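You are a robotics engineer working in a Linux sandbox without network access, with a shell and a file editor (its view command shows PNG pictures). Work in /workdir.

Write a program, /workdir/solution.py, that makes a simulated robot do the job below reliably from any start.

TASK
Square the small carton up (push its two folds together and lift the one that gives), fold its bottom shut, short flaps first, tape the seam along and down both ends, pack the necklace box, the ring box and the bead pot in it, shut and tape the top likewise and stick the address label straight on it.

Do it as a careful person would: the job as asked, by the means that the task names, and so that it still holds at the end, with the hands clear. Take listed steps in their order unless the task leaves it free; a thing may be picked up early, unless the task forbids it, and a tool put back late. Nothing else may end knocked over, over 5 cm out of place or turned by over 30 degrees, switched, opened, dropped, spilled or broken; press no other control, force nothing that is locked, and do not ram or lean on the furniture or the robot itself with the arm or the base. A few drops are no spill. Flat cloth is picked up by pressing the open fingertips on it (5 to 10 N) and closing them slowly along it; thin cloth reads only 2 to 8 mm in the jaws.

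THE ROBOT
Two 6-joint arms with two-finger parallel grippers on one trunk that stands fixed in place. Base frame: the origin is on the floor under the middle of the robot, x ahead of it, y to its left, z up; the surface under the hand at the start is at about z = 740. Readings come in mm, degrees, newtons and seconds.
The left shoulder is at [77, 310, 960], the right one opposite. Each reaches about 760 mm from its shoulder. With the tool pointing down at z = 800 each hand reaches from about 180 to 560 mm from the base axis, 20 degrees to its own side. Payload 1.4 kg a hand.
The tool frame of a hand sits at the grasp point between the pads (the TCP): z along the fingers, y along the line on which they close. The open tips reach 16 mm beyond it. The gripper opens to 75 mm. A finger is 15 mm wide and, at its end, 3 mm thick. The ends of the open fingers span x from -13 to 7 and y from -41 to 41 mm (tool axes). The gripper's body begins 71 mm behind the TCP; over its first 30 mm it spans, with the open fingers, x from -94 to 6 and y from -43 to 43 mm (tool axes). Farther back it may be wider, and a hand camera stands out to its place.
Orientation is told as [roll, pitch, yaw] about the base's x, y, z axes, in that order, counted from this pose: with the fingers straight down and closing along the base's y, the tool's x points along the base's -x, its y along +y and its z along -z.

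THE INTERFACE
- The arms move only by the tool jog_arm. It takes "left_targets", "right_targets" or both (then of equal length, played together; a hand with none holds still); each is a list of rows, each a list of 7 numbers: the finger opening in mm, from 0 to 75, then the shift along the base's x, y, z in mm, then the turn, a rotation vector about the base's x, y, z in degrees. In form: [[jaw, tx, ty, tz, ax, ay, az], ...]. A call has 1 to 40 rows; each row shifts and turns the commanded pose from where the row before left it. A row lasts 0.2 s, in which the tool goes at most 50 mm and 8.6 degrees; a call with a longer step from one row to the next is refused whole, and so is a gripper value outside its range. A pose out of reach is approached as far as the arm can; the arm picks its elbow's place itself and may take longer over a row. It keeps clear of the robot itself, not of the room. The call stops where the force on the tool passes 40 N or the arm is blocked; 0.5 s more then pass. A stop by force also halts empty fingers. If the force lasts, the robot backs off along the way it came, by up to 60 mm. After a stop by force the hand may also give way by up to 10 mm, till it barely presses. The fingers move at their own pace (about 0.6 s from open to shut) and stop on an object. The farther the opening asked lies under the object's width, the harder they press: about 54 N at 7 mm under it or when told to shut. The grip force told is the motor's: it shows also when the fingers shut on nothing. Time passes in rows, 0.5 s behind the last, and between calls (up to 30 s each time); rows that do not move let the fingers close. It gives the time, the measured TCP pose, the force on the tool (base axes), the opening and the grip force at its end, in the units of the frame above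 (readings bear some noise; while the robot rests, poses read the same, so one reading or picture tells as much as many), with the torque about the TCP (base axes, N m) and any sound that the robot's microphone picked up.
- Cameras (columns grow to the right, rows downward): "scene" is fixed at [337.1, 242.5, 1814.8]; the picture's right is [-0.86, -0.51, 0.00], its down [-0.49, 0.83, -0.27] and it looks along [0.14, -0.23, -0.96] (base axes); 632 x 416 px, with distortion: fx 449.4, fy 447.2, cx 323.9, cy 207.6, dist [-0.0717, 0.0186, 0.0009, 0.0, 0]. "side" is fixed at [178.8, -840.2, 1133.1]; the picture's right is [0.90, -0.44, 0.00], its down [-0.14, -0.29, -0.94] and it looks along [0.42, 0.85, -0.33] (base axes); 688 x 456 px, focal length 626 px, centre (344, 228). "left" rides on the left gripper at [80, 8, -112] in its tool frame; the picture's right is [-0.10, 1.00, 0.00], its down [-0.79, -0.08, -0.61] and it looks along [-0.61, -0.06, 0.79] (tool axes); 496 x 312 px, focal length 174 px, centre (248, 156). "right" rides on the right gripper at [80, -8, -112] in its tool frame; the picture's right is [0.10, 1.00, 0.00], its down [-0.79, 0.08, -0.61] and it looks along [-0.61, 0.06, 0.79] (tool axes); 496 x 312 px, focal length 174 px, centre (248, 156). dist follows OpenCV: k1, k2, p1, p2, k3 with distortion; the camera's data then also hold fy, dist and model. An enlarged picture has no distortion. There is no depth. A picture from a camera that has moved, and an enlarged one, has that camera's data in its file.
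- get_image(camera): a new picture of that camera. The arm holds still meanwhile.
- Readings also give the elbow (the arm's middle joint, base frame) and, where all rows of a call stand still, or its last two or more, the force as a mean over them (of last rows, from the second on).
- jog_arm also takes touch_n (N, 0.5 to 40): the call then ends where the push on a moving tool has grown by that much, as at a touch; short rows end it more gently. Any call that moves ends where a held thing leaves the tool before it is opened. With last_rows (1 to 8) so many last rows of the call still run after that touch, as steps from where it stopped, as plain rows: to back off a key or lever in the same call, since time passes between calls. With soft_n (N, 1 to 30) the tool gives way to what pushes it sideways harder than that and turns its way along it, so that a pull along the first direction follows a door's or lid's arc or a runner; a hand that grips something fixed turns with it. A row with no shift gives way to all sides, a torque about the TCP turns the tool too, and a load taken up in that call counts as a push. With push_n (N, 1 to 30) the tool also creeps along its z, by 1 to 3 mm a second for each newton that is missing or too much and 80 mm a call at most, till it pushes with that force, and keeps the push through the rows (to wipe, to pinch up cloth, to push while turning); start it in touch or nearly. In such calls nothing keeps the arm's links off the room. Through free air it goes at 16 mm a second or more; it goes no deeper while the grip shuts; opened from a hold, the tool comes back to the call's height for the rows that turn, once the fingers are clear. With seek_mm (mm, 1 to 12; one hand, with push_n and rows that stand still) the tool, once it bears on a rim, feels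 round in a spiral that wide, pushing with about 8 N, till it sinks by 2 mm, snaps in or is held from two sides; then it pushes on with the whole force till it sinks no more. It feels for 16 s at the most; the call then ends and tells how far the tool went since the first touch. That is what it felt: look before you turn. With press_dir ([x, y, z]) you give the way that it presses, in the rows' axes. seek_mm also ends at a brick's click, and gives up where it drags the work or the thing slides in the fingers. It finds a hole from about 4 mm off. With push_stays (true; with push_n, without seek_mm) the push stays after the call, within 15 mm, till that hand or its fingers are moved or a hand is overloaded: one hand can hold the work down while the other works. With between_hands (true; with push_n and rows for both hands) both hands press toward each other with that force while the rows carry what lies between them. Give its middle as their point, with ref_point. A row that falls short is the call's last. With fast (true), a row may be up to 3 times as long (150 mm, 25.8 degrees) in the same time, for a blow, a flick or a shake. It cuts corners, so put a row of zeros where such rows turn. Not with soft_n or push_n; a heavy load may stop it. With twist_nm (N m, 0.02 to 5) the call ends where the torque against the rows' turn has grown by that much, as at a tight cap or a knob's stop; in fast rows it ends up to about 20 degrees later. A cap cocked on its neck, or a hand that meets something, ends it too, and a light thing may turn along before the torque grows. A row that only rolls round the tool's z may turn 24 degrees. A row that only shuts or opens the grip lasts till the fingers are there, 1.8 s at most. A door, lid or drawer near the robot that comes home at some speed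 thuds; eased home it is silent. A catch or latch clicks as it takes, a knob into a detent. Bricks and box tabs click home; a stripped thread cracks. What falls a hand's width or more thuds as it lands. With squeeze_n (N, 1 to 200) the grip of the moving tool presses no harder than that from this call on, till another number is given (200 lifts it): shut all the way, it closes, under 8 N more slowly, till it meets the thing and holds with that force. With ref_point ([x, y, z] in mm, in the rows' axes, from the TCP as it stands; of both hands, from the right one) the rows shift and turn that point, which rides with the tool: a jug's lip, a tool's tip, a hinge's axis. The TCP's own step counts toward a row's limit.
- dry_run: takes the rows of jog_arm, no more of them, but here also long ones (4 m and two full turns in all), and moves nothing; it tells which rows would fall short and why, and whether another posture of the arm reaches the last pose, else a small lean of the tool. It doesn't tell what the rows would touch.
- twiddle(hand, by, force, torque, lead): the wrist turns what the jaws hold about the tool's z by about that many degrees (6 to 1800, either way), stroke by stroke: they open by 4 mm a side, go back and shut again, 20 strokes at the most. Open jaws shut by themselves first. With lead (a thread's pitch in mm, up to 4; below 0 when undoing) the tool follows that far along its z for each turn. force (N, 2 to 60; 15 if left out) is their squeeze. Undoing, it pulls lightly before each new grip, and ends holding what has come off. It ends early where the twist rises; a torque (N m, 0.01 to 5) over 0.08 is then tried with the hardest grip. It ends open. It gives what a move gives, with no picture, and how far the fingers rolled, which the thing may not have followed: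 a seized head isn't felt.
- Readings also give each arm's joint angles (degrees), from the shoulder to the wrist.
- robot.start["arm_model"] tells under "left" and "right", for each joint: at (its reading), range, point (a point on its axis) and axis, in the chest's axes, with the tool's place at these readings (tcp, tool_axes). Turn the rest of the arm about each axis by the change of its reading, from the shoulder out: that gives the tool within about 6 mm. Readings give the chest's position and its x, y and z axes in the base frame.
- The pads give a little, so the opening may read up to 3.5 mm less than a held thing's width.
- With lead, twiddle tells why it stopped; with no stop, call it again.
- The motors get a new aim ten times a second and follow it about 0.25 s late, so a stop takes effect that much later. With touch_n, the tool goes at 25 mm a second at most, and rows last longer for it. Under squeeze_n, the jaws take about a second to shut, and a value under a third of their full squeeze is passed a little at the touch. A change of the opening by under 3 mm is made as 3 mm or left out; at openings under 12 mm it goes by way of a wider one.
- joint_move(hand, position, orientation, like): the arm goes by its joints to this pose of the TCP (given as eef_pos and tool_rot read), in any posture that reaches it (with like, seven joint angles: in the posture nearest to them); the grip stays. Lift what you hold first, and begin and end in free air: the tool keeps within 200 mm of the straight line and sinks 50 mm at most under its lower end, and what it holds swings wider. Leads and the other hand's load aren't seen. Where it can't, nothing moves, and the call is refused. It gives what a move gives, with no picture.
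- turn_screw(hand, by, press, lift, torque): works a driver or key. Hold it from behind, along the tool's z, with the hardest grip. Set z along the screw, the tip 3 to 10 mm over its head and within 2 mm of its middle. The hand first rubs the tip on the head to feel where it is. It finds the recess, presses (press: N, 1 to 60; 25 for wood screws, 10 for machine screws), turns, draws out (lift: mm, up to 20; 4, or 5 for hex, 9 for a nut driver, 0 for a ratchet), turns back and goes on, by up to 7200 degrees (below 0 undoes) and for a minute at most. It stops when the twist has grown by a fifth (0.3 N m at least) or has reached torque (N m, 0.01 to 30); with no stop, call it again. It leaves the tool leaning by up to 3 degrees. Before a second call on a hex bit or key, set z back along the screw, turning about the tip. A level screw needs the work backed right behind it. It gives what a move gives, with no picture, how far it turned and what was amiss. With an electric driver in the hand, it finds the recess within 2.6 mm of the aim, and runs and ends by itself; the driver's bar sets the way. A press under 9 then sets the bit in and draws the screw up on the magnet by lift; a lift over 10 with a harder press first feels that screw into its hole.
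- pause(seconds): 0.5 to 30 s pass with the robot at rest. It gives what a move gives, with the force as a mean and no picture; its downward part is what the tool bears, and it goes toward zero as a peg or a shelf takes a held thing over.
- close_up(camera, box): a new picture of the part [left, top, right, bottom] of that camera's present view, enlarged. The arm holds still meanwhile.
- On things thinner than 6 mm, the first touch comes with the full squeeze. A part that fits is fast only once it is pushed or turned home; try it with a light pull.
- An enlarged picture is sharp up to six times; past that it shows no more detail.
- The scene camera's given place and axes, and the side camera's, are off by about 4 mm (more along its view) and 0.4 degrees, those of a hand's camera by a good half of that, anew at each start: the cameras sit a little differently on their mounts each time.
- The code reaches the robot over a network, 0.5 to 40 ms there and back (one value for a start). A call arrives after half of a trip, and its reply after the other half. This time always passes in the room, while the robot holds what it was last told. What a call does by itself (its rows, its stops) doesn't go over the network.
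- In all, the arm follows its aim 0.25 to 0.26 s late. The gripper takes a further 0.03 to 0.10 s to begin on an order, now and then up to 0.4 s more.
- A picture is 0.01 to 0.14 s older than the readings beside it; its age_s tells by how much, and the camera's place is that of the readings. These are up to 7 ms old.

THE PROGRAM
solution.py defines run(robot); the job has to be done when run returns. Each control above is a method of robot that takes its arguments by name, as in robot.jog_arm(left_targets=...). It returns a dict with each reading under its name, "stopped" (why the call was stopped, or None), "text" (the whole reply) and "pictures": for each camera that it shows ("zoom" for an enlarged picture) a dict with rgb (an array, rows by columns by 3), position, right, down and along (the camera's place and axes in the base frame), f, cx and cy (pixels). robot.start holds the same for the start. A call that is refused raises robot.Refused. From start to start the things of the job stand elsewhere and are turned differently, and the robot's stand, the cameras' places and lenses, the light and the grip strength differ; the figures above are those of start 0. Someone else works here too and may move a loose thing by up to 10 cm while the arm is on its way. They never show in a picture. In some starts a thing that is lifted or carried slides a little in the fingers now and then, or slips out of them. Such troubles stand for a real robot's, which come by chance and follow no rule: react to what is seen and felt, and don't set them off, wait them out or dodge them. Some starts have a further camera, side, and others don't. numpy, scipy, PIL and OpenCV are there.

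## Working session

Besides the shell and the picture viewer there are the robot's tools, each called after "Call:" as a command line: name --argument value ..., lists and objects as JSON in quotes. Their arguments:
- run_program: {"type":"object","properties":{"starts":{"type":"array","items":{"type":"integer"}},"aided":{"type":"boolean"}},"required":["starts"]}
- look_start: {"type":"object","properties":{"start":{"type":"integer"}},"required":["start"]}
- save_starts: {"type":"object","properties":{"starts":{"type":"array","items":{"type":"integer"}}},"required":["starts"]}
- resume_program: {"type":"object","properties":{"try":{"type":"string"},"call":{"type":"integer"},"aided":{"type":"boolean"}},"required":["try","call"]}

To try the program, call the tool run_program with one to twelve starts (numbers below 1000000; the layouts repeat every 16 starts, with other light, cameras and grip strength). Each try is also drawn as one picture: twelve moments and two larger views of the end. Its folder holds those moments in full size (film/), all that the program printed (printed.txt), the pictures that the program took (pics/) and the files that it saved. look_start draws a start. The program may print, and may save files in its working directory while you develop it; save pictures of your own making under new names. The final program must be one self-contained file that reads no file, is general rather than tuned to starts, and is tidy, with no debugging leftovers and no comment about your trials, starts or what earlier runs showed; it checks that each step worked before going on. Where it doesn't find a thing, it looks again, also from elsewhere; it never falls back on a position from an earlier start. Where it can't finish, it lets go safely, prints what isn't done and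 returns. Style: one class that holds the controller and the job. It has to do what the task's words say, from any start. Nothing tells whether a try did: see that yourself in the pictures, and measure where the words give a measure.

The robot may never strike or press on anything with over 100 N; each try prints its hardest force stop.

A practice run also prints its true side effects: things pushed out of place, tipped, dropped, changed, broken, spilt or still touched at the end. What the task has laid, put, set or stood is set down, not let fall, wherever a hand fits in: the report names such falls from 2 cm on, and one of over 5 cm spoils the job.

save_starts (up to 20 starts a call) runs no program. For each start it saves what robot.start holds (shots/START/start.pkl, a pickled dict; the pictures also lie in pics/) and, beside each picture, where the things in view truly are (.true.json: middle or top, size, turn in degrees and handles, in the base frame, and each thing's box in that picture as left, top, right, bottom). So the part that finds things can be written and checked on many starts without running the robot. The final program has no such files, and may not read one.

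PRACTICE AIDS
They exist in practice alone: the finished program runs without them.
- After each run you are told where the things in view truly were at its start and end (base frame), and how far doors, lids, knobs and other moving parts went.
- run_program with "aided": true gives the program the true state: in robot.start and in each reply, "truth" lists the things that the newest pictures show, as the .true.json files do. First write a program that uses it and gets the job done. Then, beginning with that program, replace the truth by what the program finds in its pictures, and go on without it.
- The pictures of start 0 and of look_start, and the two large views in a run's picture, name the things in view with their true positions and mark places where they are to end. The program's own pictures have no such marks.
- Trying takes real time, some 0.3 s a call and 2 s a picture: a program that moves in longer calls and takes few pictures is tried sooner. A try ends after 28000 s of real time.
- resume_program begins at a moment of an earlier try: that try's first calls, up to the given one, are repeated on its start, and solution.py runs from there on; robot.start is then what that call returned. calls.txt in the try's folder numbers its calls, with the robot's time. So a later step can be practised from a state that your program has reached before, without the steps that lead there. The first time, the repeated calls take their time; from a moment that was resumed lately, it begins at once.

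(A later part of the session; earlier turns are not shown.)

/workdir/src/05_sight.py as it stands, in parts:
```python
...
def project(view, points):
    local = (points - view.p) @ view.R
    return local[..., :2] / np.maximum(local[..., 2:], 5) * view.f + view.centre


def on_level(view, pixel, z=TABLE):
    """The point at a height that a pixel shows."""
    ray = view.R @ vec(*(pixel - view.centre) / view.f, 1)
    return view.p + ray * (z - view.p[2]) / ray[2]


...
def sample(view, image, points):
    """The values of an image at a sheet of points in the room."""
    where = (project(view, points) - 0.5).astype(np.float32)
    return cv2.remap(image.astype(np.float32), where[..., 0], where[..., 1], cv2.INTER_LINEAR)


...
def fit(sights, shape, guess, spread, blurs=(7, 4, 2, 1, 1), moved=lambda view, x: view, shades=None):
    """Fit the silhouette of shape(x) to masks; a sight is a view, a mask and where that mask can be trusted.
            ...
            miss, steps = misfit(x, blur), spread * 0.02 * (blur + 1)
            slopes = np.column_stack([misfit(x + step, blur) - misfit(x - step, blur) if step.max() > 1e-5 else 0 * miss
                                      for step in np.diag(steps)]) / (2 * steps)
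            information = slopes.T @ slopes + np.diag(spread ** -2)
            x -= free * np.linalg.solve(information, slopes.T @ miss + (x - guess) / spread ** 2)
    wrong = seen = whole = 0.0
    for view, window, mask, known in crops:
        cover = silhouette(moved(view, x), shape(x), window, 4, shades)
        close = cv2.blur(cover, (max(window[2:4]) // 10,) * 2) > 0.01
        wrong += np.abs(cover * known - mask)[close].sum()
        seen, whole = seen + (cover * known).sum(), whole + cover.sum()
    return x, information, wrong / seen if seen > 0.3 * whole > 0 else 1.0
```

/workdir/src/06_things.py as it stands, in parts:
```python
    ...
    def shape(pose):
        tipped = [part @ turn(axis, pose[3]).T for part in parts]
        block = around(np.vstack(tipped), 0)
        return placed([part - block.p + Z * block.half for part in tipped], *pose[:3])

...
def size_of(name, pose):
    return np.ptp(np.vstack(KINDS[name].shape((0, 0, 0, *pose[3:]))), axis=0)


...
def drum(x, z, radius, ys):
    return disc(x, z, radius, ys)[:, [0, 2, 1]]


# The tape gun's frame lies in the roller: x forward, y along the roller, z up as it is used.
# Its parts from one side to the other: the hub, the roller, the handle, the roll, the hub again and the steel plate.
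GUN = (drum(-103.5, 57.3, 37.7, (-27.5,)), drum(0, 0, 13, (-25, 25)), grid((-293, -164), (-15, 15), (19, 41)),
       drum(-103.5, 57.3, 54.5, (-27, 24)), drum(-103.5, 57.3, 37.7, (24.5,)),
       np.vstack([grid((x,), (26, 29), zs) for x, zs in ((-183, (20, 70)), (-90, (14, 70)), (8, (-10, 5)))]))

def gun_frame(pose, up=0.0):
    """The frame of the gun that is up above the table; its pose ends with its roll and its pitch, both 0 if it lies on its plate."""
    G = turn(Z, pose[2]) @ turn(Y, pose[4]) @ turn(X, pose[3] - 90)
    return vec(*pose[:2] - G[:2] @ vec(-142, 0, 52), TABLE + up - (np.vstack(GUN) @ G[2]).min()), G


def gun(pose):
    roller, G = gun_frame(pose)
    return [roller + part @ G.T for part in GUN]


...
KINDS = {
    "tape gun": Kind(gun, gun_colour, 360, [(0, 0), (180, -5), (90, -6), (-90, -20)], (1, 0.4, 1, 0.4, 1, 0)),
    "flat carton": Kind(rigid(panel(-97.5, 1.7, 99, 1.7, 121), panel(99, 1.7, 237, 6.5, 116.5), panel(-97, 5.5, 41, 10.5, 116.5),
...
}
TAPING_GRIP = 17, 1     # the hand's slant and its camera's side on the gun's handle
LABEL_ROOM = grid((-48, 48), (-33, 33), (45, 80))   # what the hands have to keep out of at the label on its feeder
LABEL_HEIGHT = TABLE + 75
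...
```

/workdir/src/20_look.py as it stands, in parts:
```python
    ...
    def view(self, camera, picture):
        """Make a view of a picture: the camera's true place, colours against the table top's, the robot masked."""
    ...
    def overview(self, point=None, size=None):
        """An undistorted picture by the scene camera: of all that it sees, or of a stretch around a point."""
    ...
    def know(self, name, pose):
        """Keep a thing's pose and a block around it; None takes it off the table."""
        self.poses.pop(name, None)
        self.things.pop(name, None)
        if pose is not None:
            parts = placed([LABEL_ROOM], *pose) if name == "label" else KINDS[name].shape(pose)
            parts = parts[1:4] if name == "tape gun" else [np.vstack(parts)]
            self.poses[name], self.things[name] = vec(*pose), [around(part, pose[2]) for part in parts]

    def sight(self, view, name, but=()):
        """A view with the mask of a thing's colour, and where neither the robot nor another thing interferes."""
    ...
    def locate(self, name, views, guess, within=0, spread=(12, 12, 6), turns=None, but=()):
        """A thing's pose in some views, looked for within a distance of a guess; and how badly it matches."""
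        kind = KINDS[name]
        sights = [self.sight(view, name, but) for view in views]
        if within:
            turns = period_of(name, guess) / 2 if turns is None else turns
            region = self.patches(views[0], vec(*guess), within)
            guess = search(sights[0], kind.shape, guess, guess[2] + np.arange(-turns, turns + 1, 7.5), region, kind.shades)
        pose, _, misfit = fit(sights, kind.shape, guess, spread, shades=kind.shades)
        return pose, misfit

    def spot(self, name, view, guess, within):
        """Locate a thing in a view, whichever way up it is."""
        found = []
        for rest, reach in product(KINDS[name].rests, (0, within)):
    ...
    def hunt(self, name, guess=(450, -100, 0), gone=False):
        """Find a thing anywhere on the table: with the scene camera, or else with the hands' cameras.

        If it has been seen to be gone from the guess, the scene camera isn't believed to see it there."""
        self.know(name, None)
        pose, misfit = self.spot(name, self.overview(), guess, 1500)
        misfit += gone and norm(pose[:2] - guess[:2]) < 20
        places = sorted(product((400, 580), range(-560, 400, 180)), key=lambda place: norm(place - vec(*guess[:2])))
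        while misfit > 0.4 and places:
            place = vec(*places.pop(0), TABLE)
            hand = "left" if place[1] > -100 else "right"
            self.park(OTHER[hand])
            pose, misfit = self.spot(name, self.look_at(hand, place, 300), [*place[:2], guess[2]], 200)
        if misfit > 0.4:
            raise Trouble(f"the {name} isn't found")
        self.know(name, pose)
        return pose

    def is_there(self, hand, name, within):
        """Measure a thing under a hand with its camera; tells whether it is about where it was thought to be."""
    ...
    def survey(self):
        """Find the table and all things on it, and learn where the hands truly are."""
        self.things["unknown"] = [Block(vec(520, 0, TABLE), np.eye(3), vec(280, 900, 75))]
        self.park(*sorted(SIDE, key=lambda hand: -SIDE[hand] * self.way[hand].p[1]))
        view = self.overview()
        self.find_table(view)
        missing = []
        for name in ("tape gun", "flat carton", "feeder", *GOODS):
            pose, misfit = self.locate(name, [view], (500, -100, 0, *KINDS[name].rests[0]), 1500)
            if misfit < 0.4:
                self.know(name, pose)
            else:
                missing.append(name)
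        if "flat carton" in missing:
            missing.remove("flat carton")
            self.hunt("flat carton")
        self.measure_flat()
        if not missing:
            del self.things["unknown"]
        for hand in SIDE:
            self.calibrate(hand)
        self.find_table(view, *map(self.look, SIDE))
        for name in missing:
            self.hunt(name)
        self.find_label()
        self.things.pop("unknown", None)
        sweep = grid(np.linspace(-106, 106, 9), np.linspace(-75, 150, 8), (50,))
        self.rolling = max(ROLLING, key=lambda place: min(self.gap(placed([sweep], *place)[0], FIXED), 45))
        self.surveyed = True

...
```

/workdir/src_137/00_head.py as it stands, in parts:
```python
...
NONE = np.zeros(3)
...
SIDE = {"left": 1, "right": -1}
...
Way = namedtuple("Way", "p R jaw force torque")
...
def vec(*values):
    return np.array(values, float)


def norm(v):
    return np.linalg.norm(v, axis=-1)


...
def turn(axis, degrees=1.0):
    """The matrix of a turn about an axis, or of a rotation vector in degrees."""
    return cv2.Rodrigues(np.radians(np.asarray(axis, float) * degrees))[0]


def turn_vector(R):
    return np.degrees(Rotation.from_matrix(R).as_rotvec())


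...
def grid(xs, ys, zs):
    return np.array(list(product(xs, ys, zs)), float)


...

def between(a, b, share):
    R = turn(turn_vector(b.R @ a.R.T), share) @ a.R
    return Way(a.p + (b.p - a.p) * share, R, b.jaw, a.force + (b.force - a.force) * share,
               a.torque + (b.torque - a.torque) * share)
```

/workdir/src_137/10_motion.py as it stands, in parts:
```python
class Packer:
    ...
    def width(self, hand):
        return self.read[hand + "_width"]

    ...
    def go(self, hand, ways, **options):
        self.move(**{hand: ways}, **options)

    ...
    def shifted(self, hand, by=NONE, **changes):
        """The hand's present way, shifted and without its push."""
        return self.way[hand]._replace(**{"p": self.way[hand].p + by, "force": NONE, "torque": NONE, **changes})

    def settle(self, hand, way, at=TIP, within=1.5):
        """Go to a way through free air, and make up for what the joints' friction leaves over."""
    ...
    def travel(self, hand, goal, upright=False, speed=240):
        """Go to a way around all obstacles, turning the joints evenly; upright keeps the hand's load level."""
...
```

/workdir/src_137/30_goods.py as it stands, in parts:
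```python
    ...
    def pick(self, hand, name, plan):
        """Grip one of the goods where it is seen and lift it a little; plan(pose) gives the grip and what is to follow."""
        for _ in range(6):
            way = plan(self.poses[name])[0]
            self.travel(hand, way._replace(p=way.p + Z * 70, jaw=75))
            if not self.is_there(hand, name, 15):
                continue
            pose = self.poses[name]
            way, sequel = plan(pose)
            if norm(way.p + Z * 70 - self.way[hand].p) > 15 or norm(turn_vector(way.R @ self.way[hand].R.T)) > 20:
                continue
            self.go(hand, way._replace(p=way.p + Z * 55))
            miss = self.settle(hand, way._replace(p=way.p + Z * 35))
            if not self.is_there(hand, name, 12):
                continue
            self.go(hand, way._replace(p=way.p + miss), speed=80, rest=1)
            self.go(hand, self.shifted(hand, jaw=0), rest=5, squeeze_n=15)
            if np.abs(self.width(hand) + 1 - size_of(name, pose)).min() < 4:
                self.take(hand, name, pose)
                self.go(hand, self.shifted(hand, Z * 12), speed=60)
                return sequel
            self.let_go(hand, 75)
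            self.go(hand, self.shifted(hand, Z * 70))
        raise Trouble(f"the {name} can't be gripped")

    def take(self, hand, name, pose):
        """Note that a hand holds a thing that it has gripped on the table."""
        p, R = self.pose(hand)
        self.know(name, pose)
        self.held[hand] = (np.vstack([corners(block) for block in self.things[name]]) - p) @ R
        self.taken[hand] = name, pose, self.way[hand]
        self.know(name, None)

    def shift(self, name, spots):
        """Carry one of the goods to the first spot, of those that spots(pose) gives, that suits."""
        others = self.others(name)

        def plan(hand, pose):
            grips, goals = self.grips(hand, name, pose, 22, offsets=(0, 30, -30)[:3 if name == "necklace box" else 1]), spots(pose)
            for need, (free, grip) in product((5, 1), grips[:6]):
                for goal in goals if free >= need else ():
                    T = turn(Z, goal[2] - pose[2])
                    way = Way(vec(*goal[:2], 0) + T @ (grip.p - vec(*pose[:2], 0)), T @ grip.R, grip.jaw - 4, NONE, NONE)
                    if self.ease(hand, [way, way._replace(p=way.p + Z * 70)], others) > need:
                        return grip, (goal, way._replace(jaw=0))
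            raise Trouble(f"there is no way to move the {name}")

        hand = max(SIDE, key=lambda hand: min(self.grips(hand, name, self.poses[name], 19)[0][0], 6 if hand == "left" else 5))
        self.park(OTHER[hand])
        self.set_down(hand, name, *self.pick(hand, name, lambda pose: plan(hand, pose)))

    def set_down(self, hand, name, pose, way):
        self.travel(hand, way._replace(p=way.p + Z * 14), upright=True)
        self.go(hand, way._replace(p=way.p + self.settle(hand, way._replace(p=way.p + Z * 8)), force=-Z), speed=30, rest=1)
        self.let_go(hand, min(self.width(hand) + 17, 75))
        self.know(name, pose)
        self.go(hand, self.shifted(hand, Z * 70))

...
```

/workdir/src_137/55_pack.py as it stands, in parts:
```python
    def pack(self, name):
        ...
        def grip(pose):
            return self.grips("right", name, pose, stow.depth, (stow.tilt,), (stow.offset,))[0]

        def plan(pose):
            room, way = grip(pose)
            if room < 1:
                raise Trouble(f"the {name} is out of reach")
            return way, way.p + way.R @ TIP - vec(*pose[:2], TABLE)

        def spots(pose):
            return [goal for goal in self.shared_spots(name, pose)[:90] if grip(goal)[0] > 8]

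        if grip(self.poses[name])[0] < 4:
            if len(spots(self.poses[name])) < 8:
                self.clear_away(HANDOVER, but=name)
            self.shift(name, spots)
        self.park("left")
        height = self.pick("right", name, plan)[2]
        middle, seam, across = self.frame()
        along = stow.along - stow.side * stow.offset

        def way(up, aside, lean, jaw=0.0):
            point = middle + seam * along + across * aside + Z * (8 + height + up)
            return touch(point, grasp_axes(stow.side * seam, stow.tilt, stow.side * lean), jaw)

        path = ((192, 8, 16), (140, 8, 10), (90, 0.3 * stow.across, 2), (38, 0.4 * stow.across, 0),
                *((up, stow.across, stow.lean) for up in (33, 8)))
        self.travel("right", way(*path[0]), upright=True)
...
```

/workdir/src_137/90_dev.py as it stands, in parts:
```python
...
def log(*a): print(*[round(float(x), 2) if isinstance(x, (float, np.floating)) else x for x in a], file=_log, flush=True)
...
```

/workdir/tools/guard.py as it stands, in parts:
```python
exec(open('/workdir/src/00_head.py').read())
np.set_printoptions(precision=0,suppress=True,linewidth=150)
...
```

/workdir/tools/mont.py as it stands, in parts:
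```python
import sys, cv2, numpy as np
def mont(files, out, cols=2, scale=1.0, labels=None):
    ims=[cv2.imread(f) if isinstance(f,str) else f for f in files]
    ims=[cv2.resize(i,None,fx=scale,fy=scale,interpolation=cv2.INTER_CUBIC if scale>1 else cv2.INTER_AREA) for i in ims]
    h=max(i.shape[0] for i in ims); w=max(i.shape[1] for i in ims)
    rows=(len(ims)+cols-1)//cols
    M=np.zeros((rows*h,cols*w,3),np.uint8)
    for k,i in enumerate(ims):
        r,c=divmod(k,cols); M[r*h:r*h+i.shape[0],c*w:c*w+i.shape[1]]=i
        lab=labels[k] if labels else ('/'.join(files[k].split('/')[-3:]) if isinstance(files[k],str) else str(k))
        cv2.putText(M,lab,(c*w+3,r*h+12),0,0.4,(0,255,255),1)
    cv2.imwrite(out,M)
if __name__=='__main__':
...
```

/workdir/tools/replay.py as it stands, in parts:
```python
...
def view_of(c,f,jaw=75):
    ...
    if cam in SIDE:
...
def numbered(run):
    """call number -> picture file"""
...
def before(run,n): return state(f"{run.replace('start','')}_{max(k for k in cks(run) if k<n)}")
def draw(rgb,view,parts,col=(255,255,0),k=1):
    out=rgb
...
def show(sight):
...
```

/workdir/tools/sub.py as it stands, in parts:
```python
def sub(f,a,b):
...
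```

View /workdir/view/a.png

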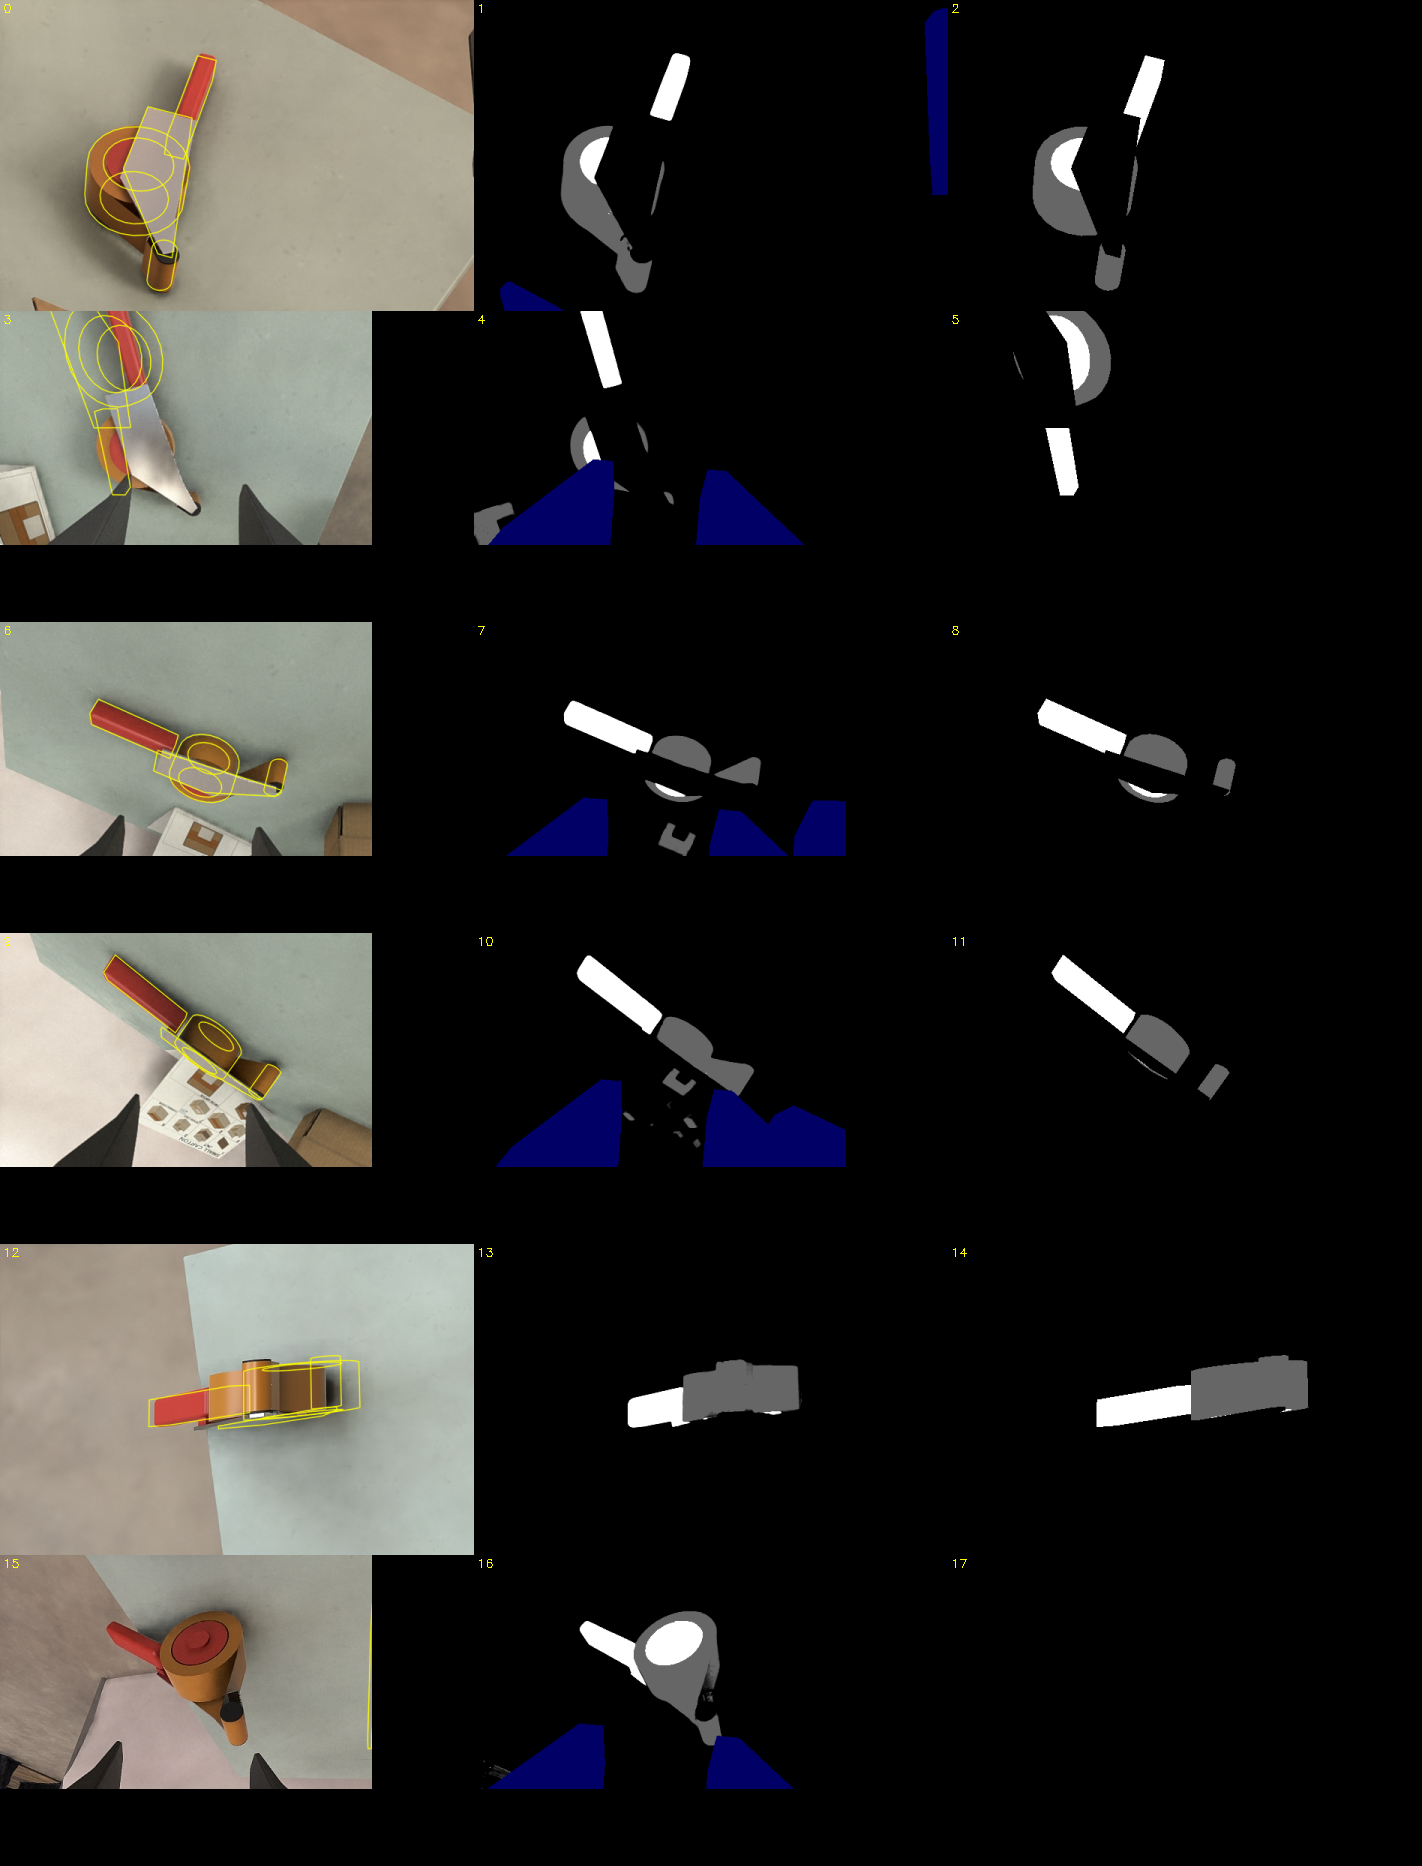

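```bash
cd /workdir && cat > /tmp/e2.py <<'EOF'
exec(open('/workdir/tools/sub.py').read())
sub('05_sight.py','close = cv2.blur(cover, (max(window[2:4]) // 10,) * 2) > 0.01','close = cv2.blur(cover, (max(window[2:4]) // 10,) * 2) + cover > 0.01')
sub('05_sight.py','''def on_level(view''','''def in_picture(view, parts):
    pixels = project(view, np.vstack(parts))
    return (pixels > 0).all() and (pixels < view.light.shape[::-1]).all()


def on_level(view''')
sub('06_things.py','''# Its parts from one side to the other: the hub, the roller, the handle, the roll, the hub again and the steel plate.
GUN = (drum(-103.5, 57.3, 37.7, (-27.5,)), drum(0, 0, 13, (-25, 25)), grid((-293, -164), (-15, 15), (19, 41)),
       drum(-103.5, 57.3, 54.5, (-27, 24)), drum(-103.5, 57.3, 37.7, (24.5,)),
''','''# Its parts from one side to the other: the hub, the loose tape, the roller, the handle, the roll, the hub again and the steel plate.
GUN = (drum(-103.5, 57.3, 37.7, (-27.5,)), np.vstack([grid((x,), (-24, 24), (z,)) for x, z in ((-55, 81), (-12, -6))]),
       drum(0, 0, 13, (-25, 25)), grid((-293, -164), (-15, 15), (19, 41)), drum(-103.5, 57.3, 54.5, (-27, 24)), drum(-103.5, 57.3, 37.7, (24.5,)),
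''')
sub('06_things.py','(1, 0.4, 1, 0.4, 1, 0))','(1, 0.4, 0.4, 1, 0.4, 1, 0))')
sub('20_look.py','parts = parts[1:4] if name','parts = parts[2:5] if name')
sub('20_look.py','''        pose, misfit = self.spot(name, self.overview(), guess, 1500)
        misfit += gone and norm(pose[:2] - guess[:2]) < 20
        places = sorted(product((400, 580), range(-560, 400, 180)), key=lambda place: norm(place - vec(*guess[:2])))
''','''        view = self.overview()
        pose, misfit = self.spot(name, view, guess, 1500)
        likely = vec(*(pose if misfit < 0.4 else guess)[:2])
        misfit += gone and norm(pose[:2] - guess[:2]) < 20 or name == "tape gun" and not in_picture(view, gun(pose))
        places = sorted(product((400, 580), range(-560, 400, 180)), key=lambda place: norm(place - likely))
''')
sub('20_look.py','''            if misfit < 0.4:
                self.know(name, pose)
            else:
                missing.append(name)''','''            if misfit < 0.4 and (name != "tape gun" or in_picture(view, gun(pose))):
                self.know(name, pose)
            else:
                missing.append(name)''')
EOF
python3 /tmp/e2.py; sed -i "s/^mont(ims.*//" dev/g3.py; python3 dev/g3.py
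cat > dev/g4.py <<'EOF'
exec(open('/workdir/tools/replay.py').read())
import sys
ims=[]
for s in range(79,91):
    run=f'137_start{s}'; P=numbered(run); L=open(f'/workdir/runs/{run}/log.txt').read().split('\n')
    st=[int(l.split()[1][1:]) for l in L if l.startswith('STEP') and ('tape the' in l and 'slide' not in l or 'gun' in l)]
    n=min(P); c=before(run,st[0]+1); old=c.poses['tape gun']; v,rgb=view_of(c,P[n]); c.poses={}
    for h in SIDE: pass
    v=v._replace(free=v.free|True)
    t=time.time(); pose,mis=c.locate('tape gun',[v],(500,-100,0,0,0),1500); print(s,'scene',old,pose,round(mis,2),in_picture(v,gun(pose)),round(time.time()-t,1))
    for s0 in st[:2]:
        for n in [n for n in P if n>s0 and 'right' in P[n] and n<s0+12][:2]:
            c=before(run,s0+1); v,rgb=view_of(c,P[n],75 if n<s0+6 else 55); t=time.time(); pose,mis=c.spot('tape gun',v,c.poses['tape gun'],130)
            print('    ',n,c.poses['tape gun'],pose,round(mis,2),round(time.time()-t,1))
    print('     old',[l[14:] for l in L if l.startswith('seen tape gun')][:4])
EOF
python3 dev/g4.py
```

```text
259_zoom.png [ 584.7 -512.4  109.   180.    -5. ] 0.21490398 1.5553925037384033
263_zoom.png [ 602.6 -552.1  -83.8  180.    -5. ] 0.5585027 1.4849348068237305
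266_zoom.png [ 580.8 -518.4  111.4  180.    -5. ] 0.14919047 0.5969693660736084
269_zoom.png [ 577.7 -520.5  114.7  180.    -5. ] 0.15818566 0.5764801502227783
224_zoom.png [ 544.7 -748.5   82.6  -90.   -20. ] 0.47306848 1.425670862197876
228_zoom.png [ 575.8 -791.8 -180.4    0.     0. ] 0.9250633 2.148869037628174
79 scene [ 500.8 -454.3    6.1    0.     0. ] [ 501.2 -454.3    5.9    0.     0. ] 0.11 True 0.2
     45 [ 500.8 -454.3    6.1    0.     0. ] [ 498.4 -458.2    5.9    0.     0. ] 0.04 0.1
     48 [ 500.8 -454.3    6.1    0.     0. ] [ 494.1 -460.8    5.6    0.     0. ] 0.05 0.1
     old ['[ 499.2 -458.     5.9] 0.05', '[ 496.6 -460.6    5.5] 0.04']
80 scene [ 490.  -468.5 -123.6    0.     0. ] [ 494.4 -470.4 -130.5    0.     0. ] 0.42 False 0.2
     old []
81 scene [ 560.1 -614.7    5.5    0.     0. ] [ 560.9 -614.5    5.5    0.     0. ] 0.11 True 0.3
     46 [ 560.1 -614.7    5.5    0.     0. ] [ 567.1 -614.     5.8    0.     0. ] 0.07 0.1
     49 [ 560.1 -614.7    5.5    0.     0. ] [ 569.4 -613.5    5.7    0.     0. ] 0.07 0.1
     207 [ 537.1 -596.2   25.8    0.     0. ] [ 541.3 -593.8   26.1    0.     0. ] 0.03 0.1
     211 [ 537.1 -596.2   25.8    0.     0. ] [ 540.6 -594.7   26.2    0.     0. ] 0.03 0.1
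     old ['[ 569.7 -613.7    5.8] 0.1', '[ 576.8 -612.8    5.6] 0.11', '[ 541.7 -593.6   26.2] 0.04', '[ 540.8 -594.5   26.3] 0.03']
82 scene [ 551.  -516.1    5.9    0.     0. ] [ 551.2 -515.8    6.     0.     0. ] 0.12 True 0.2
     45 [ 551.  -516.1    5.9    0.     0. ] [ 550.2 -517.3    5.7    0.     0. ] 0.07 0.1
     48 [ 551.  -516.1    5.9    0.     0. ] [ 550.6 -517.     5.8    0.     0. ] 0.07 0.1
     169 [ 550.4 -566.9   30.8    0.     0. ] [ 551.4 -571.2   30.9    0.     0. ] 0.02 0.1
     173 [ 550.4 -566.9   30.8    0.     0. ] [ 550.6 -572.5   30.8    0.     0. ] 0.02 0.1
     old ['[ 550.4 -516.9    5.8] 0.06', '[ 555.6 -516.4    5.7] 0.04', '[ 550.8 -571.7   31. ] 0.02', '[ 550.2 -572.8   30.8] 0.02']
83 scene [ 494.6 -513.     5.9    0.     0. ] [ 494.6 -512.9    5.9    0.     0. ] 0.11 True 0.2
     46 [ 494.6 -513.     5.9    0.     0. ] [ 497.1 -513.7    5.5    0.     0. ] 0.04 0.1
     50 [ 494.6 -513.     5.9    0.     0. ] [ 495.6 -512.8    5.6    0.     0. ] 0.04 0.1
     231 [ 498.3 -563.4   30.6    0.     0. ] [ 496.4 -564.8   30.8    0.     0. ] 0.02 0.1
     234 [ 498.3 -563.4   30.6    0.     0. ] [ 495.2 -566.2   30.7    0.     0. ] 0.02 0.1
     old ['[ 498.3 -513.4    5.6] 0.05', '[ 498.2 -512.7    5.4] 0.05', '[ 496.2 -565.    30.9] 0.03', '[ 495.2 -566.2   30.8] 0.02']
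84 scene [ 503.6 -510.6    5.4    0.     0. ] [ 503.7 -510.6    5.4    0.     0. ] 0.1 True 0.2
     46 [ 503.6 -510.6    5.4    0.     0. ] [ 502.  -510.7    5.4    0.     0. ] 0.04 0.1
     50 [ 503.6 -510.6    5.4    0.     0. ] [ 501.  -511.2    5.5    0.     0. ] 0.04 0.1
     244 [ 502.6 -560.5   30.4    0.     0. ] [ 502.8 -558.    29.6    0.     0. ] 0.04 0.1
     248 [ 502.6 -560.5   30.4    0.     0. ] [ 502.1 -558.5   29.5    0.     0. ] 0.03 0.1
     old ['[ 502.6 -510.5    5.4] 0.05', '[ 503.3 -511.2    5.3] 0.04', '[ 502.1 -558.6   29.5] 0.03', '[ 501.7 -558.8   29.6] 0.02']
85 scene [ 442.4 -406.4    5.1    0.     0. ] [ 442.7 -406.3    5.3    0.     0. ] 0.11 True 0.2
     45 [ 442.4 -406.4    5.1    0.     0. ] [ 441.7 -406.6    5.1    0.     0. ] 0.04 0.1
     48 [ 442.4 -406.4    5.1    0.     0. ] [ 439.9 -406.9    5.2    0.     0. ] 0.04 0.1
     163 [ 442.6 -556.4   25.1    0.     0. ] [ 444.4 -558.6   24.8    0.     0. ] 0.03 0.1
     166 [ 442.6 -556.4   25.1    0.     0. ] [ 444.3 -558.3   24.8    0.     0. ] 0.02 0.1
     old ['[ 442.6 -406.4    5.1] 0.05', '[ 442.9 -406.7    5. ] 0.04', '[ 443.9 -558.9   24.9] 0.03', '[ 444.  -558.5   24.9] 0.02']
86 scene [ 445.4 -457.7    6.1    0.     0. ] [ 445.6 -457.7    6.1    0.     0. ] 0.1 True 0.3
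     44 [ 445.4 -457.7    6.1    0.     0. ] [ 444.5 -458.     6.     0.     0. ] 0.05 0.1
     47 [ 445.4 -457.7    6.1    0.     0. ] [ 441.9 -458.     6.     0.     0. ] 0.05 0.1
     204 [ 445.5 -557.8   21.     0.     0. ] [ 446.6 -558.5   20.3    0.     0. ] 0.03 0.1
     207 [ 445.5 -557.8   21.     0.     0. ] [ 446.3 -558.4   20.3    0.     0. ] 0.03 0.1
     old ['[ 445.5 -457.8    6. ] 0.04', '[ 444.8 -457.9    5.8] 0.04', '[ 446.1 -558.7   20.3] 0.03', '[ 446.1 -558.5   20.3] 0.02']
87 scene [ 500.5 -449.8    5.2    0.     0. ] [ 500.6 -449.2    5.5    0.     0. ] 0.19 True 0.2
     45 [ 500.5 -449.8    5.2    0.     0. ] [ 497.2 -455.6    5.9    0.     0. ] 0.06 0.1
     48 [ 500.5 -449.8    5.2    0.     0. ] [ 491.6 -457.     5.8    0.     0. ] 0.06 0.1
     185 [ 497.8 -555.3   31.     0.     0. ] [ 503.7 -555.7   30.4    0.     0. ] 0.04 0.1
     189 [ 497.8 -555.3   31.     0.     0. ] [ 503.  -555.9   30.3    0.     0. ] 0.04 0.1
     old ['[ 497.8 -455.3    6. ] 0.05', '[ 494.3 -456.9    5.6] 0.05', '[ 503.3 -556.1   30.4] 0.04', '[ 502.8 -556.2   30.3] 0.04']
88 scene [ 506.  -564.9    6.3    0.     0. ] [ 506.4 -564.8    6.2    0.     0. ] 0.11 True 0.2
     46 [ 506.  -564.9    6.3    0.     0. ] [ 505.2 -564.9    5.3    0.     0. ] 0.06 0.1
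     49 [ 506.  -564.9    6.3    0.     0. ] [ 507.1 -564.6    5.3    0.     0. ] 0.05 0.1
     198 [ 506.5 -564.6   25.3    0.     0. ] [ 505.4 -564.7   25.     0.     0. ] 0.02 0.1
     201 [ 506.5 -564.6   25.3    0.     0. ] [ 505.6 -564.9   25.1    0.     0. ] 0.02 0.1
     old ['[ 506.5 -564.6    5.3] 0.07', '[ 510.5 -564.2    5.2] 0.08', '[ 505.4 -564.7   25.1] 0.04', '[ 505.4 -565.    25.2] 0.03']
89 scene [ 449.4 -607.9    5.5    0.     0. ] [ 449.9 -607.4    5.8    0.     0. ] 0.1 True 0.2
     45 [ 449.4 -607.9    5.5    0.     0. ] [ 449.8 -608.6    5.8    0.     0. ] 0.04 0.1
     49 [ 449.4 -607.9    5.5    0.     0. ] [ 450.2 -608.5    5.7    0.     0. ] 0.03 0.1
     old ['[ 451.  -608.2    5.9] 0.06', '[ 453.  -608.1    5.6] 0.06']
90 scene [ 531.9 -521.1 -100.1    0.     0. ] [ 531.9 -520.9  -99.5    0.     0. ] 0.4 False 0.2
     165 [ 531.9 -521.1 -100.1    0.     0. ] [ 550.1 -530.3 -132.     0.     0. ] 0.1 0.3
     174 [ 531.9 -521.1 -100.1    0.     0. ] [ 510.9 -597.5   54.4    0.     0. ] 0.29 1.2
     174 [ 549.9 -531.1 -132.     0.     0. ] [ 512.9 -598.  -303.5    0.     0. ] 0.24 1.2
     old ['[ 549.9 -531.1 -132. ] 0.1', '[ 527.8 -600.1 -282.5] 0.01']
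```

```bash
cd /workdir && cat > dev/g5.py <<'EOF'
exec(open('/workdir/tools/replay.py').read())
ims=[]
for s,n in ((80,0),(90,0),(90,165),(90,174)):
    run=f'137_start{s}'; P=numbered(run); c=before(run,n or 60); n=n or min(P); v,rgb=view_of(c,P[n]); g=c.poses['tape gun']
    pose,mis=c.spot('tape gun',v,g,130); print(s,n,pose,mis)
    ims+=[draw(rgb.copy(),v,gun(pose))[...,::-1],show(c.sight(v,'tape gun'))[...,::-1]]
mont(ims,'/workdir/view/a.png',4,0.75)
EOF
python3 dev/g5.py
```

```text
80 5 [ 487.3 -466.5 -119.3    0.     0. ] 0.17469734
90 5 [ 531.1 -520.2  -99.1    0.     0. ] 0.23599571
90 165 [ 550.1 -530.3 -132.     0.     0. ] 0.1045741
90 174 [ 512.9 -598.  -303.5    0.     0. ] 0.24048558
```

View /workdir/view/a.png

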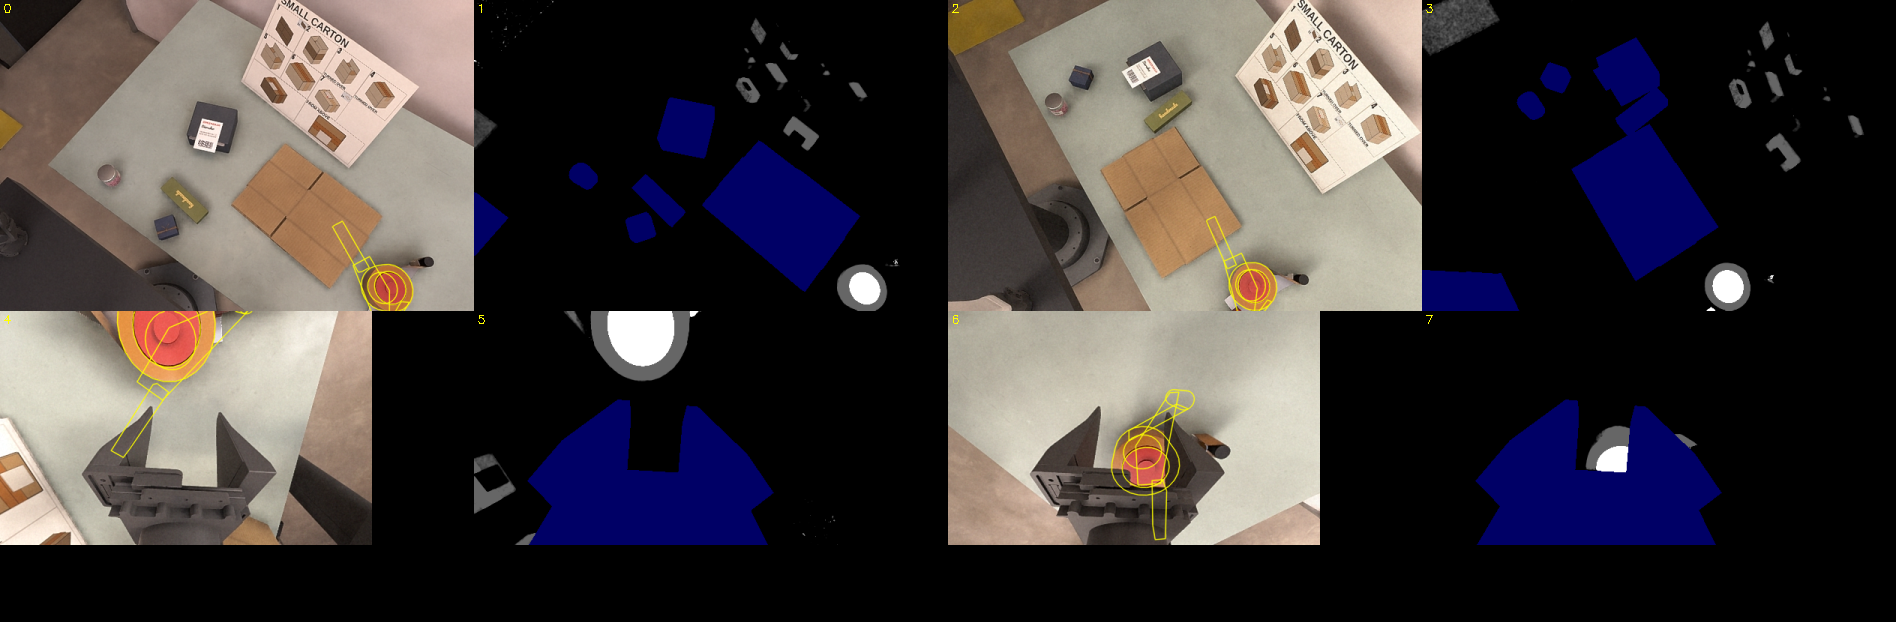

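```bash
cd /workdir && cat > /tmp/e3.py <<'EOF'
exec(open('/workdir/tools/sub.py').read())
sub('05_sight.py','''def in_picture(view, parts):
    pixels = project(view, np.vstack(parts))
    return (pixels > 0).all() and (pixels < view.light.shape[::-1]).all()


''','')
sub('20_look.py','''        view = self.overview()
        pose, misfit = self.spot(name, view, guess, 1500)
        likely = vec(*(pose if misfit < 0.4 else guess)[:2])
        misfit += gone and norm(pose[:2] - guess[:2]) < 20 or name == "tape gun" and not in_picture(view, gun(pose))
        places = sorted(product((400, 580), range(-560, 400, 180)), key=lambda place: norm(place - likely))
''','''        pose, misfit = self.spot(name, self.overview(), guess, 1500)
        misfit += gone and norm(pose[:2] - guess[:2]) < 20
        likely = vec(*(pose if misfit < 0.6 else guess)[:2])
        places = sorted([likely, *product((400, 580), range(-560, 400, 180))], key=lambda place: norm(place - likely))
''')
sub('20_look.py','''            if misfit < 0.4 and (name != "tape gun" or in_picture(view, gun(pose))):''','''            if misfit < 0.4:''')
sub('20_look.py','''fit(sights, kind.shape, guess, spread, shades=kind.shades)
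''','''fit(sights, kind.shape, guess, spread, shades=kind.shades)
        if name == "tape gun":              # the roll alone doesn't tell how the gun is turned
            (roller, G), (view, mask, known) = gun_frame(pose), sights[0]
            handle = sample(view, mask * known, roller + grid(range(-285, -184, 10), (0,), (30,))[None] @ G.T)
            misfit = max(misfit, 0.55 * ((handle > 0.7).sum() < 3))
''')
sub('06_things.py','''TAPING_GRIP = 17, 1     # the hand's slant and its camera's side on the gun's handle
''','''# Grips on the gun's handle: the hand's slant, its camera's side (1: towards the roll) and the place along the gun.
TAPING_GRIP = 17, 1, -192
GUN_GRIPS = (25, -1, -208), TAPING_GRIP, (38, -1, -202), (10, -1, -222), (0, 1, -196), (-20, 1, -210)
''')
sub('30_goods.py','''        """Grip one of the goods where it is seen and lift it a little; plan(pose) gives the grip and what is to follow."""
        for _ in range(6):
            way = plan(self.poses[name])[0]
            self.travel(hand, way._replace(p=way.p + Z * 70, jaw=75))
            if not self.is_there(hand, name, 15):
                continue
            pose = self.poses[name]
            way, sequel = plan(pose)
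            if norm(way.p + Z * 70 - self.way[hand].p) > 15 or norm(turn_vector(way.R @ self.way[hand].R.T)) > 20:
                continue
            self.go(hand, way._replace(p=way.p + Z * 55))
            miss = self.settle(hand, way._replace(p=way.p + Z * 35))
            if not self.is_there(hand, name, 12):
                continue
            self.go(hand, way._replace(p=way.p + miss), speed=80, rest=1)
            self.go(hand, self.shifted(hand, jaw=0), rest=5, squeeze_n=15)
            if np.abs(self.width(hand) + 1 - size_of(name, pose)).min() < 4:
                self.take(hand, name, pose)
                self.go(hand, self.shifted(hand, Z * 12), speed=60)
                return sequel
''','''        """Grip a thing where it is seen; plan(pose) gives the way of the grip and what is to follow."""
        for attempt in range(6):
            planned = self.poses[name]
            way, sequel = plan(planned)
            self.travel(hand, way._replace(p=way.p + Z * 75, jaw=75))
            if not self.is_there(hand, name, 7 + 3 * attempt):
                continue
            pose = self.poses[name]
            way = carried(way, planned, pose)
            self.go(hand, way._replace(p=way.p + Z * 60))
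            miss = self.settle(hand, way._replace(p=way.p + Z * 40))
            if not self.is_there(hand, name, 12):
                continue
            self.go(hand, way._replace(p=way.p + miss), speed=80, rest=1)
            self.go(hand, self.shifted(hand, jaw=0), rest=5, squeeze_n=15)
            if name == "tape gun":
                self.go(hand, self.shifted(hand), rest=3, squeeze_n=200)
            if np.abs(self.width(hand) + 1 - (vec(22, 31) if name == "tape gun" else size_of(name, pose))).min() < 4:
                self.take(hand, name, pose)
                return sequel
''')
sub('30_goods.py','''                    T = turn(Z, goal[2] - pose[2])
                    way = Way(vec(*goal[:2], 0) + T @ (grip.p - vec(*pose[:2], 0)), T @ grip.R, grip.jaw - 4, NONE, NONE)
''','''                    way = carried(grip, pose, goal)._replace(jaw=grip.jaw - 4)
''')
sub('30_goods.py','''        self.set_down(hand, name, *self.pick(hand, name, lambda pose: plan(hand, pose)))
''','''        goal, way = self.pick(hand, name, partial(plan, hand))
        self.go(hand, self.shifted(hand, Z * 12), speed=60)
        self.set_down(hand, name, goal, way)
''')
sub('55_pack.py','''        height = self.pick("right", name, plan)[2]
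''','''        height = self.pick("right", name, plan)[2]
        self.go("right", self.shifted("right", Z * 12), speed=60)
''')
sub('00_head.py','''def between(a, b, share):''','''def carried(way, pose, goal):
    """The way that goes along with a thing from one pose on the table to another."""
    T = turn(Z, goal[2] - pose[2])
    return way._replace(p=vec(*goal[:2], 0) + T @ (way.p - vec(*pose[:2], 0)), R=T @ way.R)


def between(a, b, share):''')
EOF
python3 /tmp/e3.py; python3 dev/g5.py; grep -n "self.pick(\|\.taken\|gun" src/4*.py src/5*.py src/7*.py | cut -c1-170; sed -n 1,60p src/50_carton.py
```

```text
80 5 [ 487.3 -466.5 -119.3    0.     0. ] 0.55
90 5 [ 531.1 -520.2  -99.1    0.     0. ] 0.55
90 165 [ 530.1 -524.4 -100.8    0.     0. ] 0.55
90 174 [ 512.9 -598.  -303.5    0.     0. ] 0.55
src/55_pack.py:23:        height = self.pick("right", name, plan)[2]
    # ---------------------------------------------------------------- handling the opened carton

    def frame(self):
        """The point on the table under the carton's middle, the seam's direction, and the direction across it."""
        x, y, yaw = self.poses["carton"][:3]
        return vec(x, y, TABLE), level(yaw), level(yaw + 90)

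    def expect(self, **changes):
        """Note what a step should have changed on the carton."""
        names = ("x", "y", "yaw", "tilt", "skewed", "left", "right", "near", "far", "lower")
        self.know("carton", [changes.get(name, value) for name, value in zip(names, self.poses["carton"])])

    def unfolded(self):
        """The upper flaps that are still to be folded, in their order."""
        return [name for name, (k, folded) in FLAPS.items() if self.poses["carton"][k] < folded]

    def with_flaps(self, view, pose):
        """The standing carton's pose, with those upper flaps corrected whose edges are not where they should be."""
        steps = np.hypot(*[cv2.morphologyEx(tone, cv2.MORPH_GRADIENT, np.ones((3, 3))) for tone in (view.light, 2 * view.red)])
        evidence, pose = (ramp(steps, 0, 0.2) - 0.5) * view.free, pose.copy()
        for name, (k, folded) in reversed(FLAPS.items()):
            if (self.seams, name) not in self.creased or name in SIDE and pose[7:9].max() > 15:
                continue
            angles = np.arange(-8, 97 if k < 7 else 61, 4)
            scores = vec(*[evidence[carton_edges(view, (*pose[:k], angle, *pose[k + 1:]))].sum() for angle in angles])
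            expected, doubt = (angles >= folded, 5) if pose[k] >= folded else (np.abs(angles - pose[k]) < 9, 60)
            if scores.max() > scores[expected].max() + doubt:
                pose[k] = angles[scores.argmax()]
        return pose

    def measure(self):
        """Measure the carton with the scene camera; of the states that it may be in, take the one that fits best."""
        expected = self.poses["carton"]
        view = self.overview(vec(*expected[:2], TABLE + 100), 700)

        def match(guess, within=170):
            spread = (12, 12, 5, 0, 2 if self.seams or guess[6] > 45 else 8)
            return self.locate("carton", [view], guess, within, spread, turns=30, but=("flat carton",))

        pose, misfit = match(expected)
        shut = 90 * bool(self.seams)
        others = []
        if self.former is not None and np.abs(self.former - expected)[[3, 9]].max() > 45:
            others += [match(self.former)]
        if misfit > 0.1:
            others += [match((*expected[:3], 90, 0, *[shut] * 4, 0)), match((*expected[:3], 0, 0, 0, 0, 0, 0, shut))]
        for other, worse in others:
            if worse < misfit - 0.015:
                log('   other', other, round(worse, 3), 'against', pose, round(misfit, 3))
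                pose, misfit = other, worse
        if "flat carton" in self.poses:
            flat, worse = self.locate("flat carton", [view], self.poses["flat carton"], 130, turns=30, but=("carton",))
            self.know("flat carton", flat if worse < misfit else None)
            if worse < misfit:
                return self.know("carton", None)
        if not pose[3] and pose[7] < 80 and ((seen := self.with_flaps(view, pose)) != pose).any():
            log('   flaps', seen, 'against', pose)
            pose, misfit = match(seen, 0)
        self.misfit = misfit
        if misfit > 0.3:
```

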